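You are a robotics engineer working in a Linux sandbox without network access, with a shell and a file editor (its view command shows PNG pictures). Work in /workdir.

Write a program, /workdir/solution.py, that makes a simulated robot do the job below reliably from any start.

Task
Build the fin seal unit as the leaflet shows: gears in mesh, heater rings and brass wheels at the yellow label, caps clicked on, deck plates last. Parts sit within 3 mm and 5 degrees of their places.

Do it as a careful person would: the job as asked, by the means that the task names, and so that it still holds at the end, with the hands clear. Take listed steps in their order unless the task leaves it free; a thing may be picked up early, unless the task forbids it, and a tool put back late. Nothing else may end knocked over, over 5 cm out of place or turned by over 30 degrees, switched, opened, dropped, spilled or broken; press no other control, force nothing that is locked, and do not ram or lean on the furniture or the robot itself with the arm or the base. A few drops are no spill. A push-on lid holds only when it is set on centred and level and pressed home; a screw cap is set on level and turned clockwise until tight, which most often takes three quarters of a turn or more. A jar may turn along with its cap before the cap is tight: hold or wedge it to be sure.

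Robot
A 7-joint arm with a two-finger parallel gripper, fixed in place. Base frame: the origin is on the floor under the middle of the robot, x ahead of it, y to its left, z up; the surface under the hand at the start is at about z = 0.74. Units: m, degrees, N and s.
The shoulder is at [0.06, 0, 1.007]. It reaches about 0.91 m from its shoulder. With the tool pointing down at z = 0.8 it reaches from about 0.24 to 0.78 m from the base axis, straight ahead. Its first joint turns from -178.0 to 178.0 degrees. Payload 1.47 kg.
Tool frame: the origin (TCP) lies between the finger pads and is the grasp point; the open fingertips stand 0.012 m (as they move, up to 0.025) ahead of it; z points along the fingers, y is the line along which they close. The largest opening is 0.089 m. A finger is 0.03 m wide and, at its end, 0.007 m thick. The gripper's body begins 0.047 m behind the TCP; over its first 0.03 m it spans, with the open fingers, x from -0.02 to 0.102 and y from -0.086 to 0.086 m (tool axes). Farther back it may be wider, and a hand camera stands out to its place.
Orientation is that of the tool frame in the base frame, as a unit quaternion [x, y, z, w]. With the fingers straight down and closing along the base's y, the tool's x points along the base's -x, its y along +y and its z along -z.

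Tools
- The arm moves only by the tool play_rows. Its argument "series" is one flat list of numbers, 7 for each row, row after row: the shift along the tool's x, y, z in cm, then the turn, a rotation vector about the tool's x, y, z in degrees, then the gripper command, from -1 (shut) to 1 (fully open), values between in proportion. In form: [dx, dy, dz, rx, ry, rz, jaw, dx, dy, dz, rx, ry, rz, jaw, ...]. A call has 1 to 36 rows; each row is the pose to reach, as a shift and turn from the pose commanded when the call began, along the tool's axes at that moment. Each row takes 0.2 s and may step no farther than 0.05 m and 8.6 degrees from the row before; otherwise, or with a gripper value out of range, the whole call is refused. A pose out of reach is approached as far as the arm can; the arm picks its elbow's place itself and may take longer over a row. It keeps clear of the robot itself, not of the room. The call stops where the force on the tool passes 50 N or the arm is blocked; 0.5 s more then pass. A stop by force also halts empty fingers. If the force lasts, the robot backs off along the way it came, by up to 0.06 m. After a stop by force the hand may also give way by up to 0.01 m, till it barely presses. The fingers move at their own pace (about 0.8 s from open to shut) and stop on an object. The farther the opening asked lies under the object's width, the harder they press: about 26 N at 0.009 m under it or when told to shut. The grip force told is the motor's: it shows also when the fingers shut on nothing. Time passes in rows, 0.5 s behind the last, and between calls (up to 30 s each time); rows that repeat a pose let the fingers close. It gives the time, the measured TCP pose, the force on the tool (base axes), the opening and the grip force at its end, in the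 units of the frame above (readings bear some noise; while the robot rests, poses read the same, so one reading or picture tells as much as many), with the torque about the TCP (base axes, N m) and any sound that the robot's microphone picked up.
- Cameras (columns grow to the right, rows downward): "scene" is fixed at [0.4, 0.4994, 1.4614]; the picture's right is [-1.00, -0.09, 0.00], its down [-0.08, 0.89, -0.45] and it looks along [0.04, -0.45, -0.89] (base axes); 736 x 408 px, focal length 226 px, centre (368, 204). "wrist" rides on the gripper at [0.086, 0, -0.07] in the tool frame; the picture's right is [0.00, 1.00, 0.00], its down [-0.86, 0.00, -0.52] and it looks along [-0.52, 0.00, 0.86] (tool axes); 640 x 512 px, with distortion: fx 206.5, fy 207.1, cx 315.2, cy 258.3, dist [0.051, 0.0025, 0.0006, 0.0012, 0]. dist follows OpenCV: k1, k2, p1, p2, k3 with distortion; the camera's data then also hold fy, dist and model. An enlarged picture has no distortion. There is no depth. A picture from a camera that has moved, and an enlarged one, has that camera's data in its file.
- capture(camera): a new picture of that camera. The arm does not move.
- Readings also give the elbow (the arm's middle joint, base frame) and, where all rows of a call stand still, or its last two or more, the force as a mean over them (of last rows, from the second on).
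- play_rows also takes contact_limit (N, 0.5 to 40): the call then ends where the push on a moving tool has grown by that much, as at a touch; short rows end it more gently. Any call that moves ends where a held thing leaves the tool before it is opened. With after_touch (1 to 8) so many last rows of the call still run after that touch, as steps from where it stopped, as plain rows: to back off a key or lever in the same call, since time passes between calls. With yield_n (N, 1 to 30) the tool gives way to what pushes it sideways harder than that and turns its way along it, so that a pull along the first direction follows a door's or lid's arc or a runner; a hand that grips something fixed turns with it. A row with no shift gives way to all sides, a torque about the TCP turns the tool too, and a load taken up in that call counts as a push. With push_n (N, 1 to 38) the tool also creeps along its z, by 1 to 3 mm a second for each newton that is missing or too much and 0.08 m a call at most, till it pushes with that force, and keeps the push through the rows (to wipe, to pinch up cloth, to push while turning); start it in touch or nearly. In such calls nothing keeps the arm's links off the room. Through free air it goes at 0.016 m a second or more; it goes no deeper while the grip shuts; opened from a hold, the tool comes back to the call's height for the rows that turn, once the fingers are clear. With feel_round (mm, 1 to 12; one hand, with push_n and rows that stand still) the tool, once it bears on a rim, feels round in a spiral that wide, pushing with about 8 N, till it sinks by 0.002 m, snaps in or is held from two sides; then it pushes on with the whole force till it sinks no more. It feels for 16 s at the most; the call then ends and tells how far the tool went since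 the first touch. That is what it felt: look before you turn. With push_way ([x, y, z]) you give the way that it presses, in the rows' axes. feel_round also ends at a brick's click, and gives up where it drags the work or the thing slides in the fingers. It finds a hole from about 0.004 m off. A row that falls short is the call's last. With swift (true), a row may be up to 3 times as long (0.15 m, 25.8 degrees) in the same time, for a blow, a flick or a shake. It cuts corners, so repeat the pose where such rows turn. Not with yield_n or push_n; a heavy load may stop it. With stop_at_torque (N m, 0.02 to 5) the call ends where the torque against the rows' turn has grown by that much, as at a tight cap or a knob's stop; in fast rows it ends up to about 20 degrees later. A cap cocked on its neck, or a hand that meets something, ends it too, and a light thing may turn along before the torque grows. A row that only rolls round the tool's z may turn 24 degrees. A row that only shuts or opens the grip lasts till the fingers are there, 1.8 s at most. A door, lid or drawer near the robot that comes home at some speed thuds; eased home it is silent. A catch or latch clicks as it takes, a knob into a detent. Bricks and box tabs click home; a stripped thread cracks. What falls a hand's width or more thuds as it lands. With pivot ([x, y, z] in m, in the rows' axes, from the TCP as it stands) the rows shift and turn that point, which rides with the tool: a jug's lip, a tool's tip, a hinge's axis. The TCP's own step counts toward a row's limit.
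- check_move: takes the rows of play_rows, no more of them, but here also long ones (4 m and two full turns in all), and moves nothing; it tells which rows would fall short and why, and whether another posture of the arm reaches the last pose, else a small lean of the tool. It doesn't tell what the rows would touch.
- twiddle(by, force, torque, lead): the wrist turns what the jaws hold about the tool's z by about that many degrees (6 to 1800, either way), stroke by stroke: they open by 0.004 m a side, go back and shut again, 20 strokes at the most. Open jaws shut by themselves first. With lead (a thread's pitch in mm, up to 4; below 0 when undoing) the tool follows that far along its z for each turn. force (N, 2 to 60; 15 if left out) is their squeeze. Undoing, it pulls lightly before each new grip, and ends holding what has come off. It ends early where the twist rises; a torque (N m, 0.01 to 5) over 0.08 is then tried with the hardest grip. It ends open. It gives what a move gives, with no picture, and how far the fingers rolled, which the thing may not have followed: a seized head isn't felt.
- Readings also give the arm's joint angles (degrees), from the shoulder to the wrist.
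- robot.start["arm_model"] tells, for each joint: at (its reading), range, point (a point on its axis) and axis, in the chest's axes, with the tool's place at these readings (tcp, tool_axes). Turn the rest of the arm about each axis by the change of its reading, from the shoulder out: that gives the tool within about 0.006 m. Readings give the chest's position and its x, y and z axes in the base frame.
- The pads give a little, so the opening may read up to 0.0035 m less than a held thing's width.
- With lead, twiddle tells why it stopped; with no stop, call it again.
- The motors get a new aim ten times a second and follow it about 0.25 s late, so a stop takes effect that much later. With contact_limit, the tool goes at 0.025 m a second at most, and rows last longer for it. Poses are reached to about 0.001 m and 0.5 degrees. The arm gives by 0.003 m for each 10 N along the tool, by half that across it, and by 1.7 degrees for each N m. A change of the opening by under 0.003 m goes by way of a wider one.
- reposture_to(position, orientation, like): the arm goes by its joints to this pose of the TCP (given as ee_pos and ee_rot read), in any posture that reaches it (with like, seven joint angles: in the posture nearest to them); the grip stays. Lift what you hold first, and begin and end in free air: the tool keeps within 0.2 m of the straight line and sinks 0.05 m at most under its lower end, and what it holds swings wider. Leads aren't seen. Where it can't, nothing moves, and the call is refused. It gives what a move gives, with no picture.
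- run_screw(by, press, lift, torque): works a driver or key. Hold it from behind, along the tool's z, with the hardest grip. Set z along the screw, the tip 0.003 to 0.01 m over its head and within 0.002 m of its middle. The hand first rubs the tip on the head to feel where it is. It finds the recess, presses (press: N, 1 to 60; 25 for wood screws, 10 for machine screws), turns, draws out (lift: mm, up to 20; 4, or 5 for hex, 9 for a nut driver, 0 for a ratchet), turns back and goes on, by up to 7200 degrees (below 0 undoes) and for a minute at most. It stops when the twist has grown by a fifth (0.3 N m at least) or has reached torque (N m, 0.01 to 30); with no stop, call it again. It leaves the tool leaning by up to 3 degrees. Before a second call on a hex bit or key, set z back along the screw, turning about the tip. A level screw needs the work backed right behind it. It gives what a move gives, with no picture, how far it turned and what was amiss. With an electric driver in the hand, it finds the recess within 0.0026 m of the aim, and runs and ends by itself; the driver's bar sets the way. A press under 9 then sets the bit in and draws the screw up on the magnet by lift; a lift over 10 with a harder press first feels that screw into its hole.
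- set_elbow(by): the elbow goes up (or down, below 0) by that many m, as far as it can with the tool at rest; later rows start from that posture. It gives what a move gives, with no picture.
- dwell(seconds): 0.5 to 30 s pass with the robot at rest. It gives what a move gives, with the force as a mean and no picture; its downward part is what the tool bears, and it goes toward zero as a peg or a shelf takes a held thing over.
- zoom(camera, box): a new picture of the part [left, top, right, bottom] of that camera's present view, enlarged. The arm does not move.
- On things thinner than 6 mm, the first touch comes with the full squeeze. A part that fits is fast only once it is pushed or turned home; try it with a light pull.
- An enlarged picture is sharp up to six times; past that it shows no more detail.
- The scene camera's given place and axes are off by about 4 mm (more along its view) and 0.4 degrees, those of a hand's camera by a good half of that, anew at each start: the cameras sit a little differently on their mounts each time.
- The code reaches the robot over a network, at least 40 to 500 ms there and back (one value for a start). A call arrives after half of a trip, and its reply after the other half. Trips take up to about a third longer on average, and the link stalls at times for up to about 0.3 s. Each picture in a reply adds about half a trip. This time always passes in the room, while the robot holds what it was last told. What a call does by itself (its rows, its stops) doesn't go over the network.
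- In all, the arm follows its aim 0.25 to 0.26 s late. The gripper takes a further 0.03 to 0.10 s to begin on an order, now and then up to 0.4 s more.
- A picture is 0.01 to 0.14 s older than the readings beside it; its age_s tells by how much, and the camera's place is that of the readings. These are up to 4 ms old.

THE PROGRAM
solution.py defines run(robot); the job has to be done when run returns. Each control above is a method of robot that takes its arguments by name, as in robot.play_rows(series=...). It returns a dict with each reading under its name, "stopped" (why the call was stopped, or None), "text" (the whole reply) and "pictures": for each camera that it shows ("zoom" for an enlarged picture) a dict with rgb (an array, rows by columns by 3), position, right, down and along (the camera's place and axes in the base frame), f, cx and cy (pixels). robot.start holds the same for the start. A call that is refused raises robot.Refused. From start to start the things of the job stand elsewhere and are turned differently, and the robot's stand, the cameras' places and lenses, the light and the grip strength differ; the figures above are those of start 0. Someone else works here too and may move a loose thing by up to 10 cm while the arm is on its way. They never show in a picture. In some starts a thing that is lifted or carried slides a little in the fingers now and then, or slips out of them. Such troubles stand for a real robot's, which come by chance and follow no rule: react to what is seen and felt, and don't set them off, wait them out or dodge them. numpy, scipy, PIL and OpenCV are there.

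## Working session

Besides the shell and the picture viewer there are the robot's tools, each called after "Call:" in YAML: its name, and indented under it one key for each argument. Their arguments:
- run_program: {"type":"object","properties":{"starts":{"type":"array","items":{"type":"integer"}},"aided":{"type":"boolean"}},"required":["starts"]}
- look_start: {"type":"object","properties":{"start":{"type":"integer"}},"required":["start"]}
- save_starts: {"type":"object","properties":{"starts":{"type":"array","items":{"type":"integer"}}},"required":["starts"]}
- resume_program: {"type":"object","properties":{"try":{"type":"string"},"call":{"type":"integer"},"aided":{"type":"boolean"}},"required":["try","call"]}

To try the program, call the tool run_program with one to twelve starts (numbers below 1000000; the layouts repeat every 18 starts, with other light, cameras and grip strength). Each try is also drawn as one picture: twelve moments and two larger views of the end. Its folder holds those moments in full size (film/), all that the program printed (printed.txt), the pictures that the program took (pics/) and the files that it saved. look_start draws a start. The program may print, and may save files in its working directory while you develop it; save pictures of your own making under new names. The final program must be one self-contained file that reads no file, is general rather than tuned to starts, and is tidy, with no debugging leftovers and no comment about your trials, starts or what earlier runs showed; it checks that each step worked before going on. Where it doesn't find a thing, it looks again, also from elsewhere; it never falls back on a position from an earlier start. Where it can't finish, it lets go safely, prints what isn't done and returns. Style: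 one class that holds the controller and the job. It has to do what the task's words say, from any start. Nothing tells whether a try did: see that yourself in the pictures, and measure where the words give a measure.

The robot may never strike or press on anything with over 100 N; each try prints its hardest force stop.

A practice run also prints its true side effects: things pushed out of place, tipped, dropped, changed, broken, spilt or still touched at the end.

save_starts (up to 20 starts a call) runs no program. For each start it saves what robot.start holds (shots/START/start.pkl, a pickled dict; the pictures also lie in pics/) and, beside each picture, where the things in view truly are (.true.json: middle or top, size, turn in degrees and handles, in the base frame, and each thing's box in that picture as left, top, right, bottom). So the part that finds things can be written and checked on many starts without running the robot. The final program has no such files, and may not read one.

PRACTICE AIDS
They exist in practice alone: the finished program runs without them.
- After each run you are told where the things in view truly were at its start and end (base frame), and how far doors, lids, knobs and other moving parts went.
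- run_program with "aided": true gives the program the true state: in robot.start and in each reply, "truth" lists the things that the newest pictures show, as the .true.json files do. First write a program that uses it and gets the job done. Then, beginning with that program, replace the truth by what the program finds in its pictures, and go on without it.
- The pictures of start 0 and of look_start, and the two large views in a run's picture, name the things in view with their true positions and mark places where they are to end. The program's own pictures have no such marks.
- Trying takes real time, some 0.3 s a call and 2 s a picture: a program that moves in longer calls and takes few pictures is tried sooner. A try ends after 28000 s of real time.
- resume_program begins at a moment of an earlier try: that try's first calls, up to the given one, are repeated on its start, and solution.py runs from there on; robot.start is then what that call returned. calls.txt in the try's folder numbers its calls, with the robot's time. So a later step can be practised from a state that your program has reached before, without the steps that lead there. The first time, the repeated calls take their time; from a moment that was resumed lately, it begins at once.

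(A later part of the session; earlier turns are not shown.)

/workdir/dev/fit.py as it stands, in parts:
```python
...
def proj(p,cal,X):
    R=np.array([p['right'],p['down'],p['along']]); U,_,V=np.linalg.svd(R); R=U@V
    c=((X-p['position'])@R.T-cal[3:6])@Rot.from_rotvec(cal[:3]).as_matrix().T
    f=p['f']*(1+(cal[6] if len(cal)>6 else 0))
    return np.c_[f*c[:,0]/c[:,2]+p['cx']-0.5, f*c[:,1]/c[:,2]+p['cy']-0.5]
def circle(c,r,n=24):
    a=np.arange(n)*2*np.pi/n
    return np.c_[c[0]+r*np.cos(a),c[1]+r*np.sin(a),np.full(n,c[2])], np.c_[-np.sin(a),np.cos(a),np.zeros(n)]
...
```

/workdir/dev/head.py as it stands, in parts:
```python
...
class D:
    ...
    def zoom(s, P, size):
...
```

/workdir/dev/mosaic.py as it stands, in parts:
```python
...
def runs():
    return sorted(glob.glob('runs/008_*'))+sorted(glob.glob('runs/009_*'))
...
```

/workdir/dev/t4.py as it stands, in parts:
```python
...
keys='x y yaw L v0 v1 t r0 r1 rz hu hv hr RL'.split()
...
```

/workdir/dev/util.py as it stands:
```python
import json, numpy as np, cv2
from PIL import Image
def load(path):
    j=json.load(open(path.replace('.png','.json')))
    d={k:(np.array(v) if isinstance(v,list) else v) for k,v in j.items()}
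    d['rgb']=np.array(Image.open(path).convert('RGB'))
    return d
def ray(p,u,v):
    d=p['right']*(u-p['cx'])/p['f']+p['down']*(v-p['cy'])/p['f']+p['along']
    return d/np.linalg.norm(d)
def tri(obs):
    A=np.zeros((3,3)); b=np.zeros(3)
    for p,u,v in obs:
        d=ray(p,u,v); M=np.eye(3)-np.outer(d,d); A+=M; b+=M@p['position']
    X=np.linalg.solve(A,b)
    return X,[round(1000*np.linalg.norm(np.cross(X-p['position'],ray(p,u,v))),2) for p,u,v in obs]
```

View /workdir/pics/a.png

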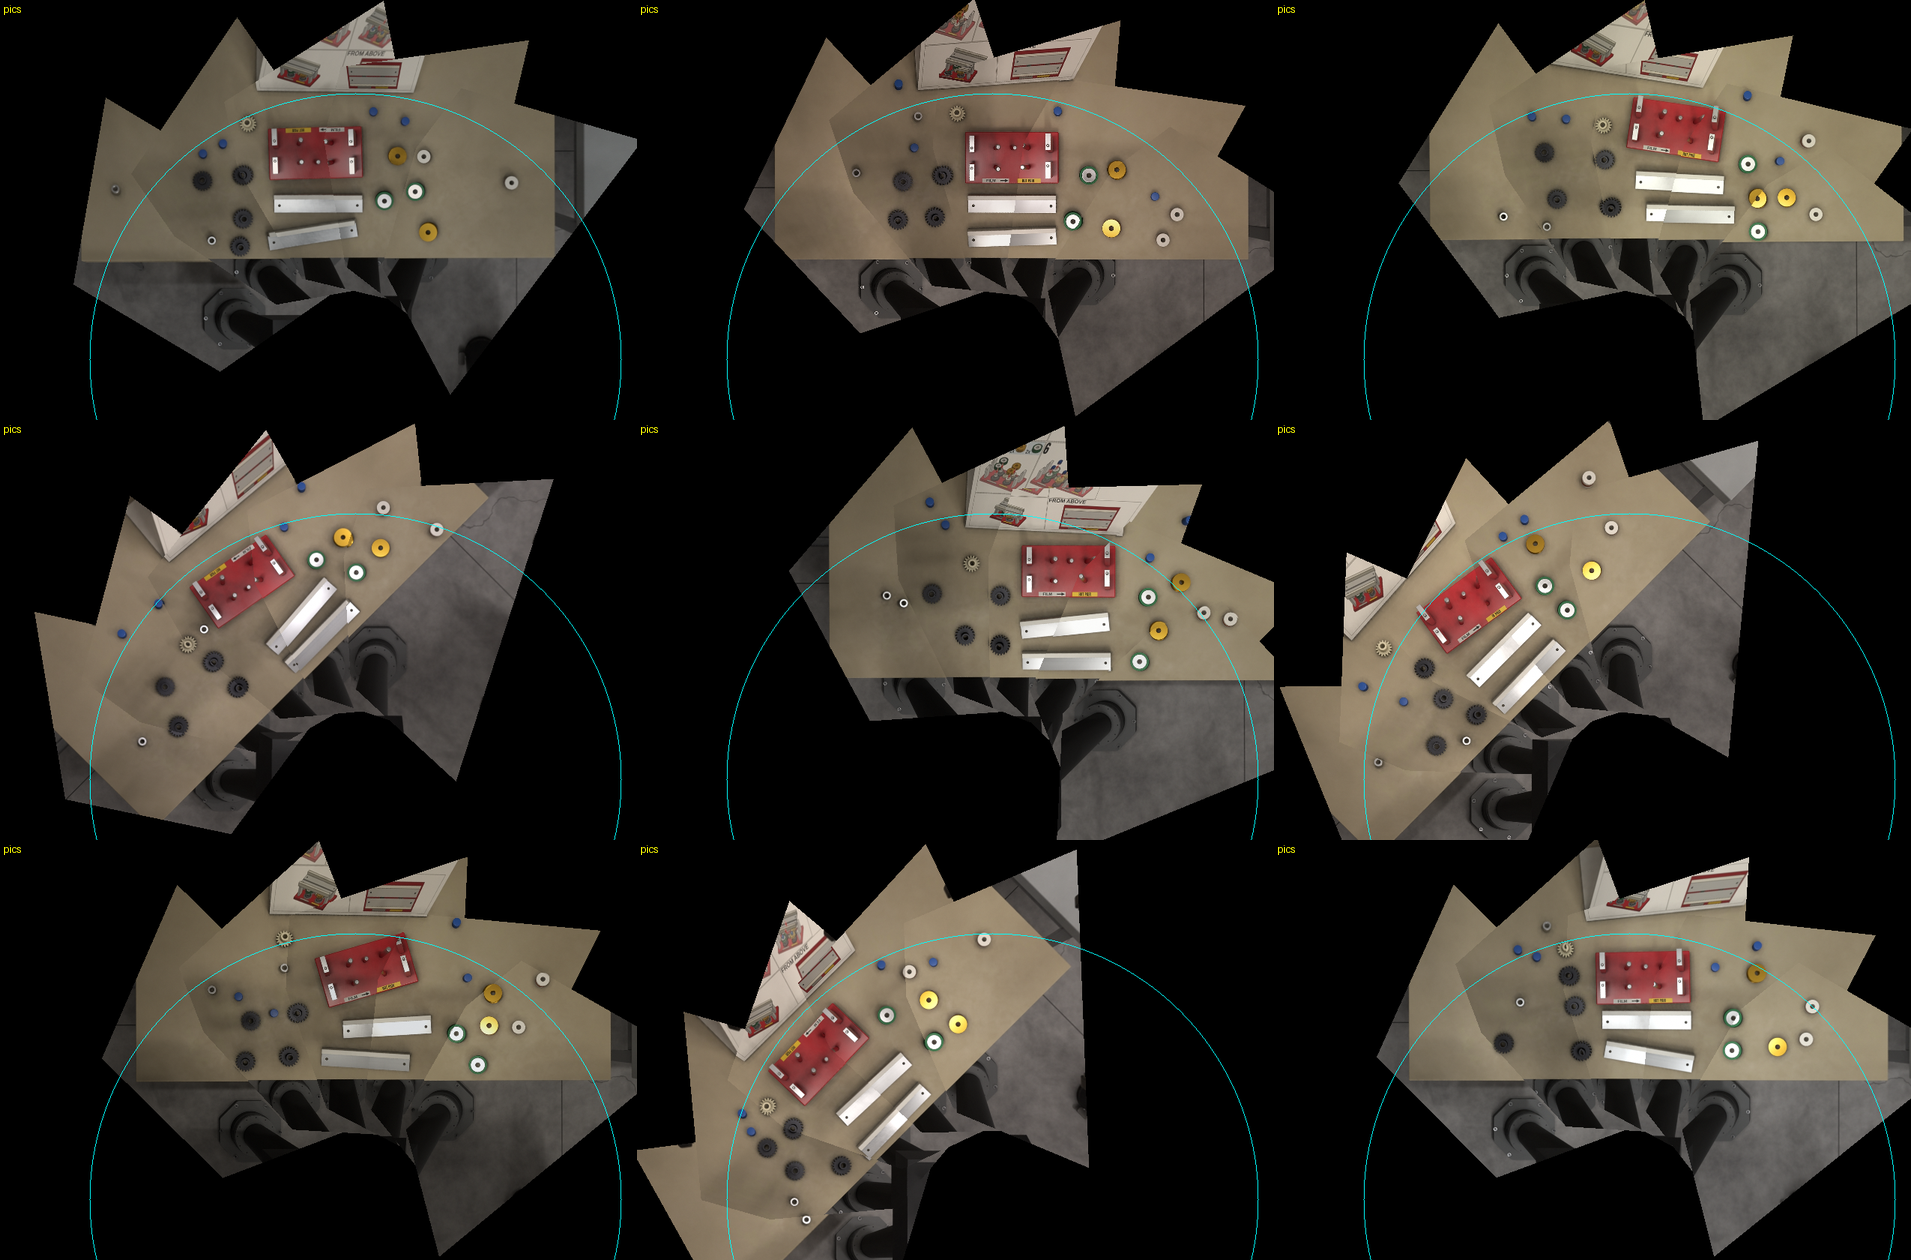

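View /workdir/pics/b.png

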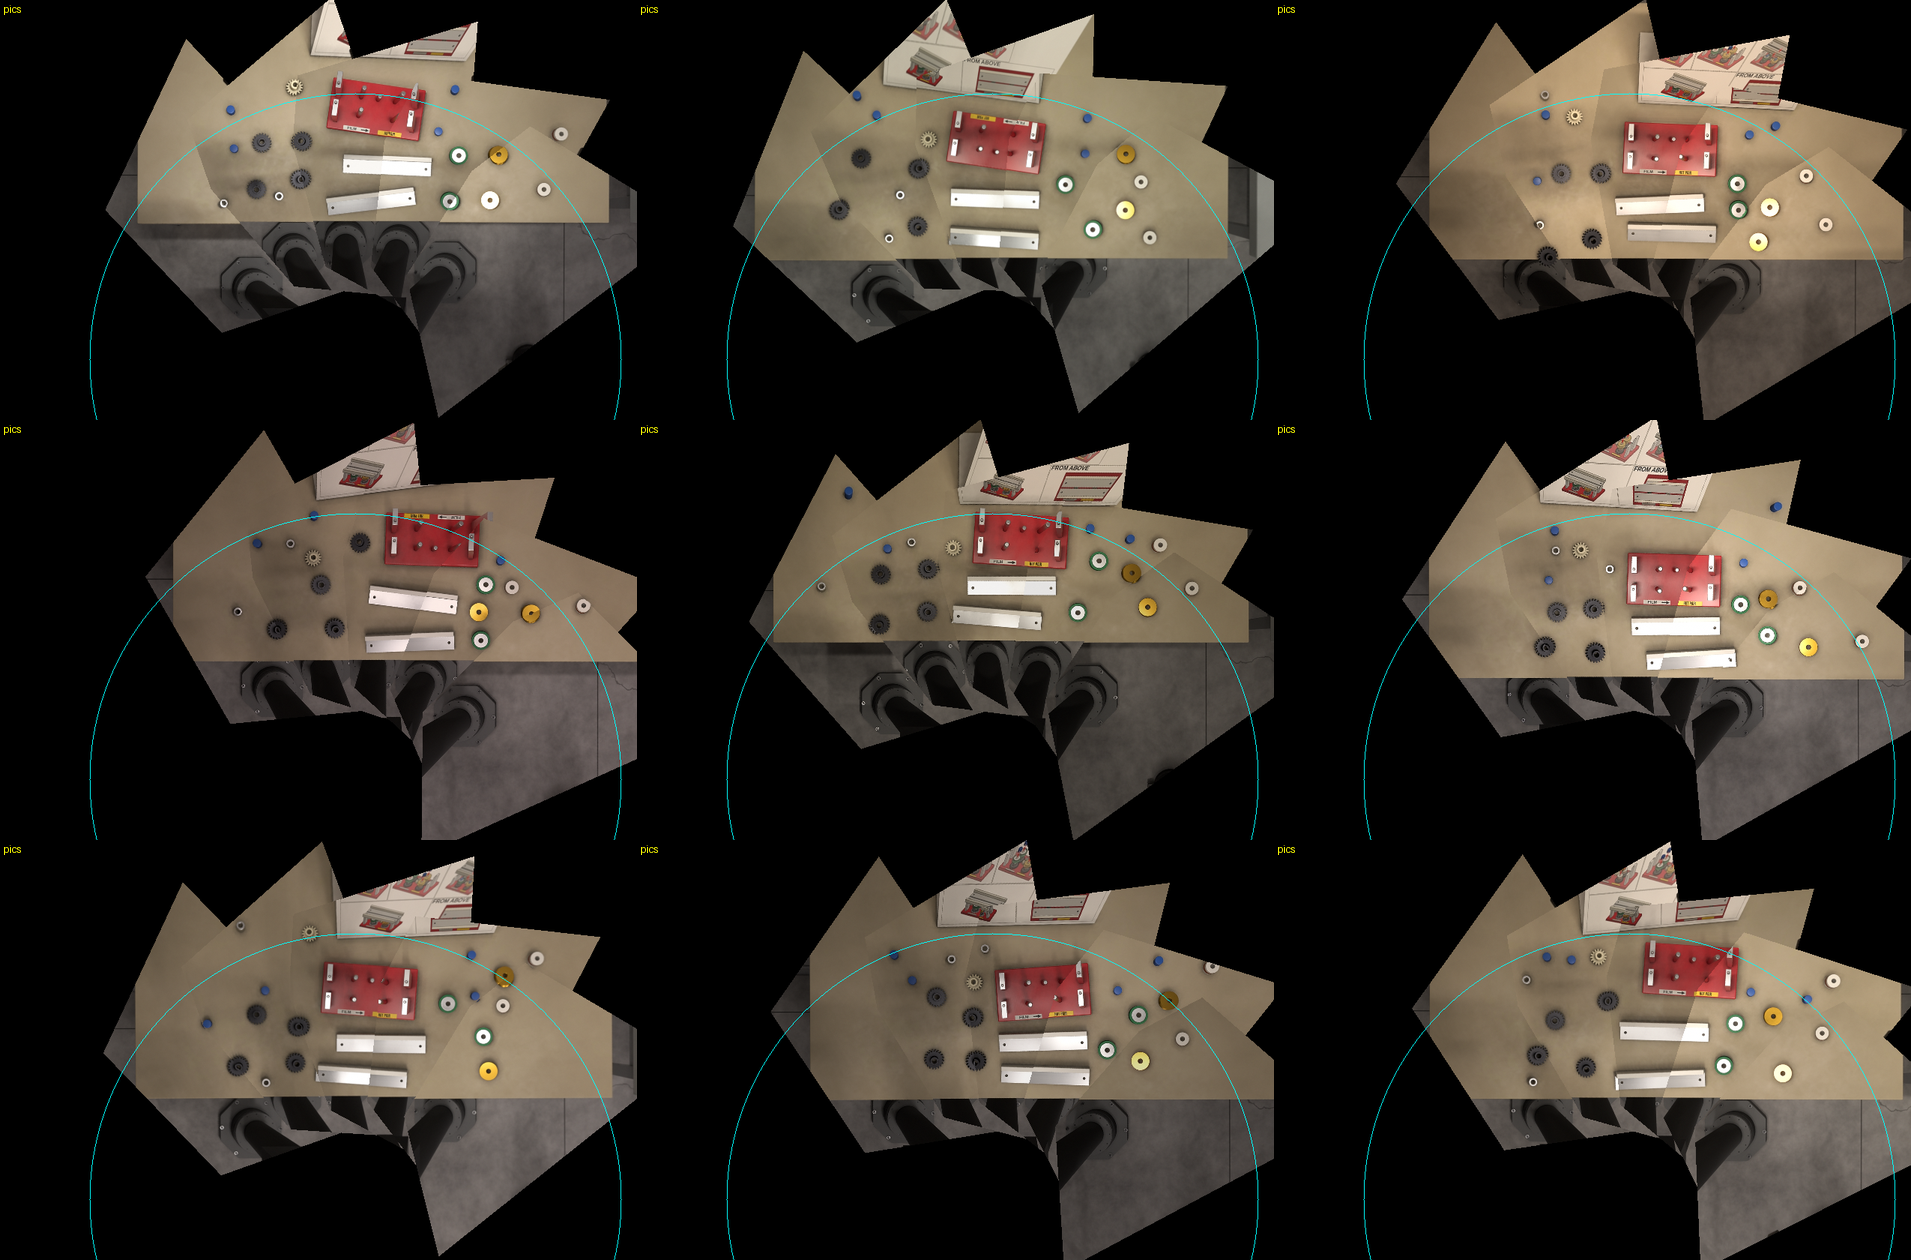

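```bash
cd /workdir; cat dev/t2.py; echo ------; cat dev/t4.py | head -70; python3 - <<'E'
import pickle,json,glob
s=pickle.load(open('shots/0/start.pkl','rb'))
print(s.keys()); print(s['arm_model']); print({k:v for k,v in s['pictures']['wrist'].items() if k!='rgb'})
for k in range(18):
    s=pickle.load(open(f'shots/{k}/start.pkl','rb')); print(k,s['chest position'],s['ee_pos'],s['ee_rot'],s['arm_model']['joints'][1]['point'] if 'joints' in s['arm_model'] else '')
n=0
for f in glob.glob('shots/*/pics/*.true.json')+glob.glob('runs/*/pics/*.true.json'):
    j=json.load(open(f)); L=j if isinstance(j,list) else j.get('things',j.get('truth',[]))
    for t in L:
        if ('leaflet' in t['name'] or 'cap' in t['name']) and n<8: print(f,t); n+=1
E
```

```text
from fit import *
import glob
pics=[load(f'runs/005_start1/pics/{k:03d}_zoom.png') for k in (4,6,8,11,13,15,19,20,21,22,23)]
G=dict(x=600,y=-50,z=740,yaw=-90*17.4533,L=125,W=68,H=12,su=46,sv=25.5,sz=66,sr=4,iz=31,pu=106,pv=22.5,pz=87,pr=1.5,q0=100,q1=112,q2=12,q3=50,qz=75,f0=-80,f1=-10,h0=12,h1=78,l0=-67,l1=-56)
pri=dict(z=0.01)
keys=list(G)
def model(x):
    g=dict(zip(keys,x)); globals().update({'_'+k:v for k,v in g.items()})
    parts=rect(-_L,_L,-_W,_W,_H,30,16)+rect(_f0,_f1,_l0,_l1,_H,14,4)+rect(_h0,_h1,_l0,_l1,_H,14,4)+[circle((0,_sv,_iz),_sr)]
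    for a in (-1,1):
        for b in (-1,1):
            parts+=[circle((a*_su,b*_sv,_sz),_sr),circle((a*_pu,b*_pv,_pz),_pr,10)]+rect(a*_q0,a*_q1,b*_q2,b*_q3,_qz,4,10)
    X=np.vstack([p[0] for p in parts]);T=np.vstack([p[1] for p in parts])
    R=Rot.from_euler('z',_yaw/1000).as_matrix()
    return (X@R.T+[_x,_y,_z])/1000,T@R.T
cal,x,M=fit(pics,model,np.array([G[k] for k in keys],float),np.array([0,0.005,0.0025,0.001,0,0,0]),np.array([pri.get(k,10) for k in keys]),np.array([.004]*3+[.003]*3+[1e-6]),Ls=(12,12,8,8,5,3,3,2,2))
print(np.degrees(cal[:3]),cal[3:]*1000); print({k:round(float(v),2) for k,v in zip(keys,x)})
X,_=model(x)
ims=[draw(p,proj(p,cal,X),m[2]) for p,m in zip(pics,M)]
Image.fromarray(np.vstack([np.hstack(ims[0:3]),np.hstack(ims[3:6]),np.hstack([ims[6],ims[7],ims[10]])])).save('pics/a.png')
------
from fit import *
# part dimensions from the close-ups of start 1
cal=np.r_[np.radians([0.019,0.384,-0.175]),0.00084,0.00033,0.00335]
def rectify(p,c,z,half=0.032,px=0.0002):
    n=int(2*half/px); g=(np.arange(n)-n/2+0.5)*px
    X=np.c_[np.tile(g,n)+c[0],np.repeat(-g,n)+c[1],np.full(n*n,z)]
    uv=proj(p,cal,X).astype(np.float32)
    return cv2.remap(p['rgb'],uv[:,0].reshape(n,n),uv[:,1].reshape(n,n),cv2.INTER_LINEAR)
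dz=-0.0012
ims=[]
for k,c,z in ((29,(0.552,0.135),0.009),(36,(0.718,0.0965),0.009),(72,(0.387,-0.155),0.004),(79,(0.387,0.055),0.004)):
    p=load(f'runs/005_start1/pics/{k:03d}_zoom.png'); ims.append(rectify(p,c,0.74+z+dz,px=0.00016))
Image.fromarray(np.hstack(ims)).save('pics/b.png')
def pair(ks,c,circles):
    pics=[load(f'runs/005_start1/pics/{k:03d}_zoom.png') for k in ks]
    def model(x):
        P=[circle((x[0],x[1],x[3+2*i]+740+dz*1000),x[2+2*i],60) for i in range(len(circles))]
        return np.vstack([q[0] for q in P])/1000,np.vstack([q[1] for q in P])
    x0=np.r_[c,np.ravel(circles)]
    _,x,_=fit(pics,model,x0,cal,np.full(len(x0),5.),np.full(6,1e-8),Ls=(8,5,3,2,1.5))
    print(ks,np.round(x,2))
pair((29,31),(552,135),[(11,19),(6.5,19)])
pair((36,38),(718,96.5),[(11,19),(6.5,19)])
pair((43,45),(558,366),[(11,14),(6.5,14)])
pair((50,53),(553,-255),[(24.5,13),(18.5,13),(6.5,13)])
pair((57,60),(567,-331),[(24.5,13),(6.5,13)])
pair((64,67),(448,-491),[(17.5,14),(6.5,14)])
def gear(ks,c,N,R):
    pics=[load(f'runs/005_start1/pics/{k:03d}_zoom.png') for k in ks]
    best=None
    def model(x):
        X=[];T=[]
        for i in range(N):
            a=x[2]/25+i*2*np.pi/N; er=np.array([np.cos(a),np.sin(a),0]); et=np.array([-np.sin(a),np.cos(a),0]); o=np.array([x[0],x[1],740+dz*1000+x[3]])
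            for s in (-1,1):
                for r,w,sl in ((R-2,x[4],0),(R,x[5],-0.2),(R+1.3,x[6],-0.45)):
                    X.append(o+er*r+s*et*w); T.append(er+s*et*sl)
            X.append(o+er*x[7]); T.append(et)
            b=a+np.pi/N; X.append(o+x[8]*np.array([np.cos(b),np.sin(b),0])); T.append(np.array([-np.sin(b),np.cos(b),0]))
        return np.array(X)/1000,np.array(T)
    for ph in np.arange(0,1,0.25):
        x0=np.r_[c,ph*2*np.pi/N*25,9,1.7,1.4,0.9,R+2.3,R-3]
        _,x,M=fit(pics,model,x0,cal,np.array([3,3,3,2,.3,.3,.3,.5,.5]),np.full(6,1e-8),Ls=(6,4,3,2,1.5))
        print(np.round(x,2),np.degrees(x[2]/25))
gear((29,31),(552,135),20,25); gear((36,38),(718,96.5),16,20)
pics=[load(f'runs/005_start1/pics/{k:03d}_zoom.png') for k in (72,74,79,81)]
keys='x y yaw L v0 v1 t r0 r1 rz hu hv hr RL'.split()
def model(x):
    g=dict(zip(keys,x)); P=rect(-g['L'],g['L'],g['v0'],g['v1'],g['t'],80,12)+rect(-g['RL'],g['RL'],g['r0'],g['r1'],g['rz'],80,6)+[circle((s*g['hu'],g['hv'],g['t']),g['hr']) for s in (-1,1)]
    R=Rot.from_euler('z',g['yaw']/1000).as_matrix()
    return (np.vstack([q[0] for q in P])@R.T+[g['x'],g['y'],740+dz*1000])/1000,np.vstack([q[1] for q in P])@R.T
_,x,M=fit(pics,model,np.array([387,-50,-88*17.453,118,-25,15,4,15,25,20,104,-5,4,118.]),cal,np.array([2,0.5,20,3,0.001,3,3,3,3,3,3,3,2,3]),np.full(6,1e-8),Ls=(10,8,5,3,2,1.5))
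print(dict(zip(keys,np.round(x,2).tolist())))
X,_=model(x)
Image.fromarray(np.hstack([cv2.resize(draw(p,proj(p,cal,X),m[2]),None,fx=.65,fy=.65,interpolation=cv2.INTER_AREA) for p,m in zip(pics,M)])).save('pics/c.png')
dict_keys(['stopped', 'text', 'time_s', 'ee_pos', 'ee_rot', 'wrist_force', 'moment', 'width', 'grasp_force', 'joint angles', 'elbow', 'chest position', 'chest axes', 'pictures', 'arm_model'])
{'at': [-36.73, -3.31, 0.42, 113.43, 0.03, 69.87, 143.71], 'range': [[-175.0, 175.0], [-116.0, 118.0], [-175.0, 175.0], [-3.0, 181.0], [-175.0, 175.0], [-95.0, 178.0], [-175.0, 175.0]], 'point': [[0.06, 0.0, 0.0], [0.06, 0.0, 0.0], [0.0464, 0.0101, 0.2925], [0.0887, -0.0209, 0.2955], [0.3693, -0.2271, 0.2505], [0.3693, -0.2271, 0.2505], [0.4306, -0.2722, 0.1535]], 'axis': [[0.0, 0.0, 1.0], [0.598, 0.8015, 0.0], [-0.0463, 0.0345, 0.9983], [0.5921, 0.8059, -0.0004], [0.7566, -0.5561, -0.3441], [0.5922, 0.8058, 0.0], [0.0001, -0.0001, -1.0]], 'slides': [False, False, False, False, False, False, False], 'tcp': [0.4306, -0.2722, 0.0037], 'tool_axes': [[-1.0, 0.0004, -0.0001], [0.0004, 1.0, -0.0001], [0.0001, -0.0001, -1.0]]}
{'position': array([ 0.3446, -0.2723,  1.0811]), 'right': array([8.e-04, 1.e+00, 8.e-04]), 'down': array([ 0.8557, -0.0011,  0.5175]), 'along': array([ 5.175e-01,  3.000e-04, -8.557e-01]), 'f': 206.5, 'cx': 315.2, 'cy': 258.3, 'fy': 207.1, 'dist': array([0.051 , 0.0025, 0.0006, 0.0012, 0.    ]), 'model': 'radial', 'age_s': 0.036}
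0 [0.0002, -0.0001, 1.0072] [0.4305, -0.2723, 1.0105] [0.0, 1.0, 0.0, 0.0] 
1 [0.0001, -0.0001, 1.007] [0.4185, -0.1884, 1.1062] [0.0, 1.0, 0.0, 0.0] 
2 [-0.0001, 0.0, 1.0069] [0.4666, 0.1547, 1.0127] [0.0, 1.0, 0.0, 0.0] 
3 [-0.0001, -0.0001, 1.0069] [0.226, 0.4776, 1.0806] [0.0, 1.0, 0.0, 0.0] 
4 [0.0, 0.0002, 1.0071] [0.4723, -0.2019, 1.0095] [0.0, 1.0, 0.0, 0.0] 
5 [0.0, 0.0001, 1.0071] [0.4202, 0.1483, 1.0506] [0.0, 1.0, 0.0, 0.0] 
6 [-0.0001, -0.0, 1.007] [0.4575, -0.1796, 1.0138] [0.0, 1.0, 0.0, 0.0] 
7 [0.0001, 0.0, 1.0072] [0.4172, 0.2007, 1.0179] [0.0, 1.0, 0.0, 0.0] 
8 [-0.0002, 0.0001, 1.0069] [0.3996, 0.2468, 1.0526] [0.0, 1.0, 0.0, 0.0] 
9 [-0.0001, -0.0002, 1.0069] [0.4627, 0.0155, 1.0032] [0.001, 1.0, 0.0, 0.001] 
10 [-0.0, 0.0, 1.0068] [0.4432, -0.1468, 1.0423] [0.0, 1.0, 0.0, 0.0] 
11 [-0.0001, 0.0001, 1.007] [0.4617, 0.0128, 1.0047] [0.001, 1.0, 0.0, 0.0] 
12 [-0.0001, -0.0001, 1.0071] [0.4384, -0.1482, 1.0215] [0.001, 1.0, 0.0, 0.0] 
13 [-0.0, -0.0, 1.007] [0.4222, 0.3269, 1.0501] [0.0, 1.0, 0.0, 0.0] 
14 [-0.0001, -0.0001, 1.007] [0.4371, -0.2916, 1.0565] [0.0, 1.0, 0.0, 0.0] 
15 [-0.0001, 0.0, 1.0069] [0.4726, 0.0287, 1.0128] [0.001, 1.0, 0.0, 0.0] 
16 [-0.0001, -0.0001, 1.0069] [0.4487, -0.2894, 1.037] [0.0, 1.0, 0.0, 0.001] 
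17 [-0.0, 0.0, 1.0071] [0.3767, -0.3475, 1.0341] [0.0, 1.0, 0.0, 0.001] 
shots/15/pics/000_wrist.true.json {'name': 'shaft cap', 'centre': [0.614, 0.24, 0.747], 'size': [0.022, 0.022, 0.014], 'yaw': -121.0, 'tilt': 0, 'foot_top_z': [0.74, 0.753], 'box': [415, 264, 430, 277]}
shots/15/pics/000_scene.true.json {'name': 'shaft cap', 'centre': [0.614, 0.24, 0.747], 'size': [0.022, 0.022, 0.014], 'yaw': -121.0, 'tilt': 0, 'foot_top_z': [0.74, 0.753]}
```

```bash
cd /workdir; python3 - <<'E'
from PIL import Image
ims=[]
for k in (0,4,5,9,10,13):
    im=Image.open(f'shots/{k}/pics/000_scene.png').convert('RGB'); ims.append(im)
W=Image.new('RGB',(736*2,408*3))
for i,im in enumerate(ims): W.paste(im,((i%2)*736,(i//2)*408))
W.save('pics/a.png')
E
grep -h -o '{[^{]*leaflet[^}]*}' -r shots runs --include=*.json --include=*.txt | sort -u | head -5
```

```text
(no output)
```

View /workdir/pics/a.png

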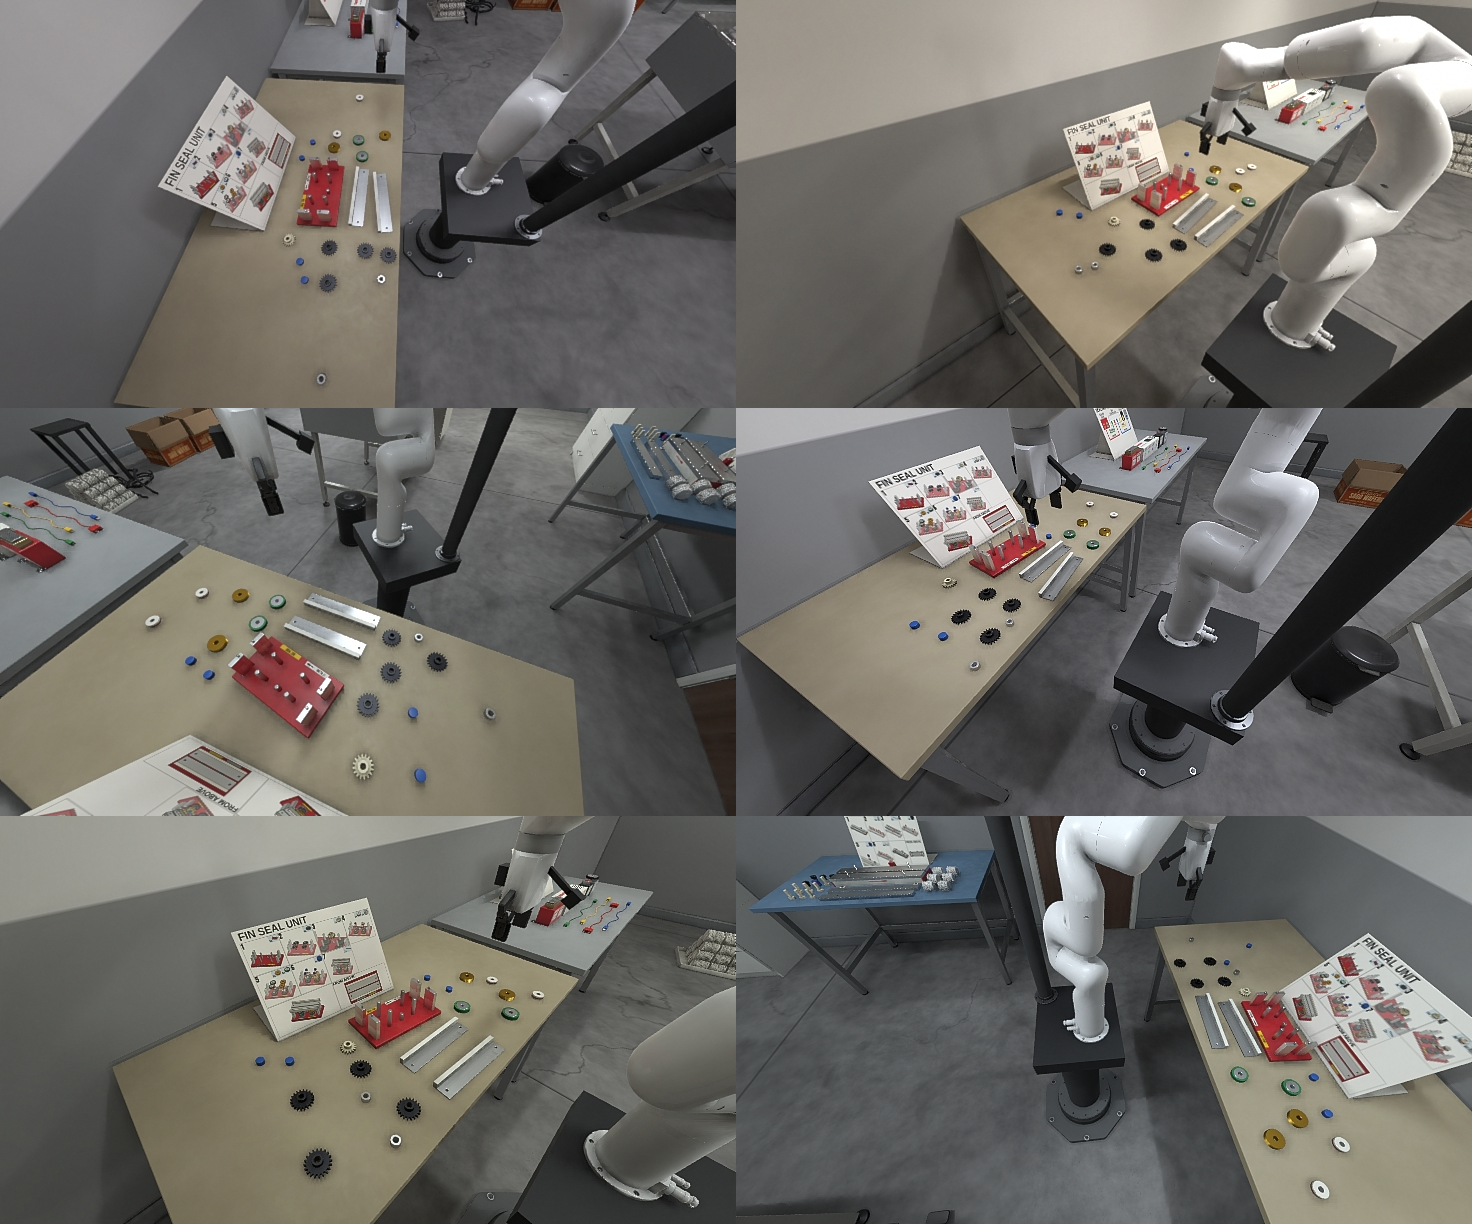

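```bash
cd /workdir; cat > dev/det.py <<'E'
import sys,glob,time; sys.path.insert(0,'dev')
from fit import *
from mosaic import runs
MM=1e-3
TABLE=0.74
def rectify(p,centre,half,z,step):
    g=np.arange(-half,half+step/2,step)
    X,Y=np.meshgrid(centre[0]+g,centre[1]+g)
    P=np.c_[X.ravel(),Y.ravel(),np.full(X.size,z)]
    uv=proj(p,np.zeros(6),P); uv[(P-p['position'])@p['along']<0.02]=-10
    m=uv.reshape(len(g),len(g),2).astype(np.float32)
    im=cv2.remap(cv2.GaussianBlur(p['rgb'],(0,0),0.7),m[...,0],m[...,1],cv2.INTER_LINEAR).astype(np.float32)
    ok=(m[...,0]>0)&(m[...,0]<639)&(m[...,1]>0)&(m[...,1]<511)
    return im,ok,g
def ramp(x,a,b): return np.clip((x-a)/(b-a),0,1).astype(np.float32)
def chroma(im):
    L=np.log(im+8); return L[...,0]-L[...,1], L[...,1]-L[...,2]
def tone(p):
    im=p['rgb'][::3,::3].astype(np.float32); r,y=chroma(im)
    s=(y>0.14)&(y<0.42)&(r>0.02)&(r<0.3)&(im[...,1]>45)
    return s.mean(),np.median(r[s]),np.median(y[s]),np.percentile(r[s],[3,97]),np.percentile(y[s],[3,97]),np.percentile(im[...,1][s],[3,50,97])
if __name__=='__main__':
    np.set_printoptions(precision=2,suppress=True)
    stats={}
    for k,r in enumerate(runs()):
        T=json.load(open(r+'/truth.json'))
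        pics=[load(f) for f in sorted(glob.glob(r+'/pics/*zoom.png'))]
        t=tone(pics[1]); print(k,*[np.round(x,2) for x in t])
        for p,L in zip(pics,T[1:]):
            _,tr,ty,*_=tone(p)
            for o in L:
                rr={'steel gear':(16,7),'nylon idler gear':(14,7),'plain spacer':(8.7,14),'heater ring':(12,14),'brass sealing wheel':(16,13),'green pulling wheel':(21.5,13)}.get(o['name'])
                if not rr: continue
                c=o['centre']
                X,_=circle((c[0],c[1],.74+rr[1]*MM),rr[0]*MM); uv=proj(p,np.zeros(6),X).round().astype(int)
                X,_=circle((c[0],c[1],.74),o['size'][0]/2+0.012); uw=proj(p,np.zeros(6),X).round().astype(int)
                if uw.min()<0 or uw[:,0].max()>639 or uw[:,1].max()>511 or np.hypot(*(np.array(c[:2])-p['position'][:2]))>0.4: continue
                a=np.median(p['rgb'][uv[:,1],uv[:,0]].astype(np.float32),0); b=np.median(p['rgb'][uw[:,1],uw[:,0]].astype(np.float32),0)
                ar,ay=chroma(a)
                stats.setdefault(o['name'],[]).append((ar-tr,ay-ty,a[1]/b[1]))
    for n,s in stats.items():
        s=np.array(s); print(n,len(s)); print(np.percentile(s,[0,5,25,50,75,95,100],axis=0).T)
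E
python3 dev/det.py
```

```text
0 0.58 0.08 0.18 [0.06 0.1 ] [0.15 0.2 ] [ 70. 101. 117.]
1 0.61 0.14 0.2 [0.12 0.17] [0.17 0.22] [ 76.06 119.   133.  ]
2 0.54 0.09 0.23 [0.07 0.11] [0.2  0.25] [ 89. 134. 146.]
3 0.54 0.12 0.17 [0.1  0.13] [0.15 0.19] [ 90.36 127.   140.  ]
4 0.53 0.09 0.19 [0.08 0.11] [0.17 0.21] [ 87. 131. 143.]
5 0.57 0.11 0.2 [0.09 0.13] [0.17 0.22] [ 93. 135. 147.]
6 0.59 0.1 0.22 [0.08 0.12] [0.19 0.24] [ 77. 106. 124.]
7 0.59 0.11 0.19 [0.1  0.14] [0.17 0.21] [ 81. 126. 142.]
8 0.56 0.08 0.18 [0.06 0.1 ] [0.16 0.2 ] [ 85. 135. 147.]
9 0.51 0.1 0.19 [0.08 0.12] [0.16 0.21] [107. 145. 163.]
10 0.64 0.09 0.23 [0.08 0.11] [0.2  0.25] [ 93. 138. 152.]
11 0.58 0.16 0.26 [0.12 0.18] [0.15 0.28] [ 91. 136. 164.]
12 0.51 0.16 0.18 [0.14 0.18] [0.16 0.2 ] [ 78. 114. 123.]
13 0.5 0.12 0.24 [0.11 0.14] [0.2  0.26] [ 82. 118. 132.]
14 0.58 0.12 0.2 [0.11 0.14] [0.18 0.22] [108. 160. 181.]
15 0.57 0.12 0.2 [0.11 0.15] [0.17 0.22] [ 73. 125. 141.]
16 0.57 0.12 0.2 [0.11 0.14] [0.17 0.22] [ 77. 121. 136.]
17 0.61 0.12 0.21 [0.11 0.13] [0.19 0.24] [108. 156. 168.]
green pulling wheel 71
[[-0.74 -0.71 -0.63 -0.58 -0.47 -0.17 -0.1 ]
 [ 0.01  0.04  0.14  0.16  0.18  0.21  0.23]
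 [ 0.77  0.81  0.84  0.87  0.89  0.94  1.02]]
heater ring 51
[[-0.07 -0.07 -0.06 -0.06 -0.06 -0.05 -0.05]
 [-0.14 -0.13 -0.13 -0.13 -0.12 -0.12 -0.11]
 [ 1.3   1.49  1.55  1.57  1.62  1.68  1.69]]
brass sealing wheel 56
[[-0.16 -0.1   0.1   0.15  0.17  0.19  0.2 ]
 [-0.18 -0.03  0.75  0.83  0.84  0.86  0.91]
 [ 0.66  0.75  0.95  1.2   1.57  1.85  2.01]]
nylon idler gear 25
[[-0.04 -0.04 -0.04 -0.03 -0.03 -0.02 -0.02]
 [-0.02 -0.02 -0.01  0.    0.01  0.02  0.02]
 [ 0.93  1.15  1.22  1.24  1.28  1.34  1.35]]
steel gear 138
[[-0.1  -0.09 -0.08 -0.08 -0.07 -0.06 -0.04]
 [-0.25 -0.25 -0.23 -0.23 -0.22 -0.21 -0.19]
 [ 0.26  0.29  0.36  0.44  0.53  0.62  0.7 ]]
plain spacer 56
[[-0.12 -0.1  -0.09 -0.07 -0.04 -0.01 -0.  ]
 [-0.21 -0.2  -0.17 -0.16 -0.11 -0.03  0.01]
 [ 0.64  0.85  0.98  1.25  1.65  1.95  2.1 ]]
```

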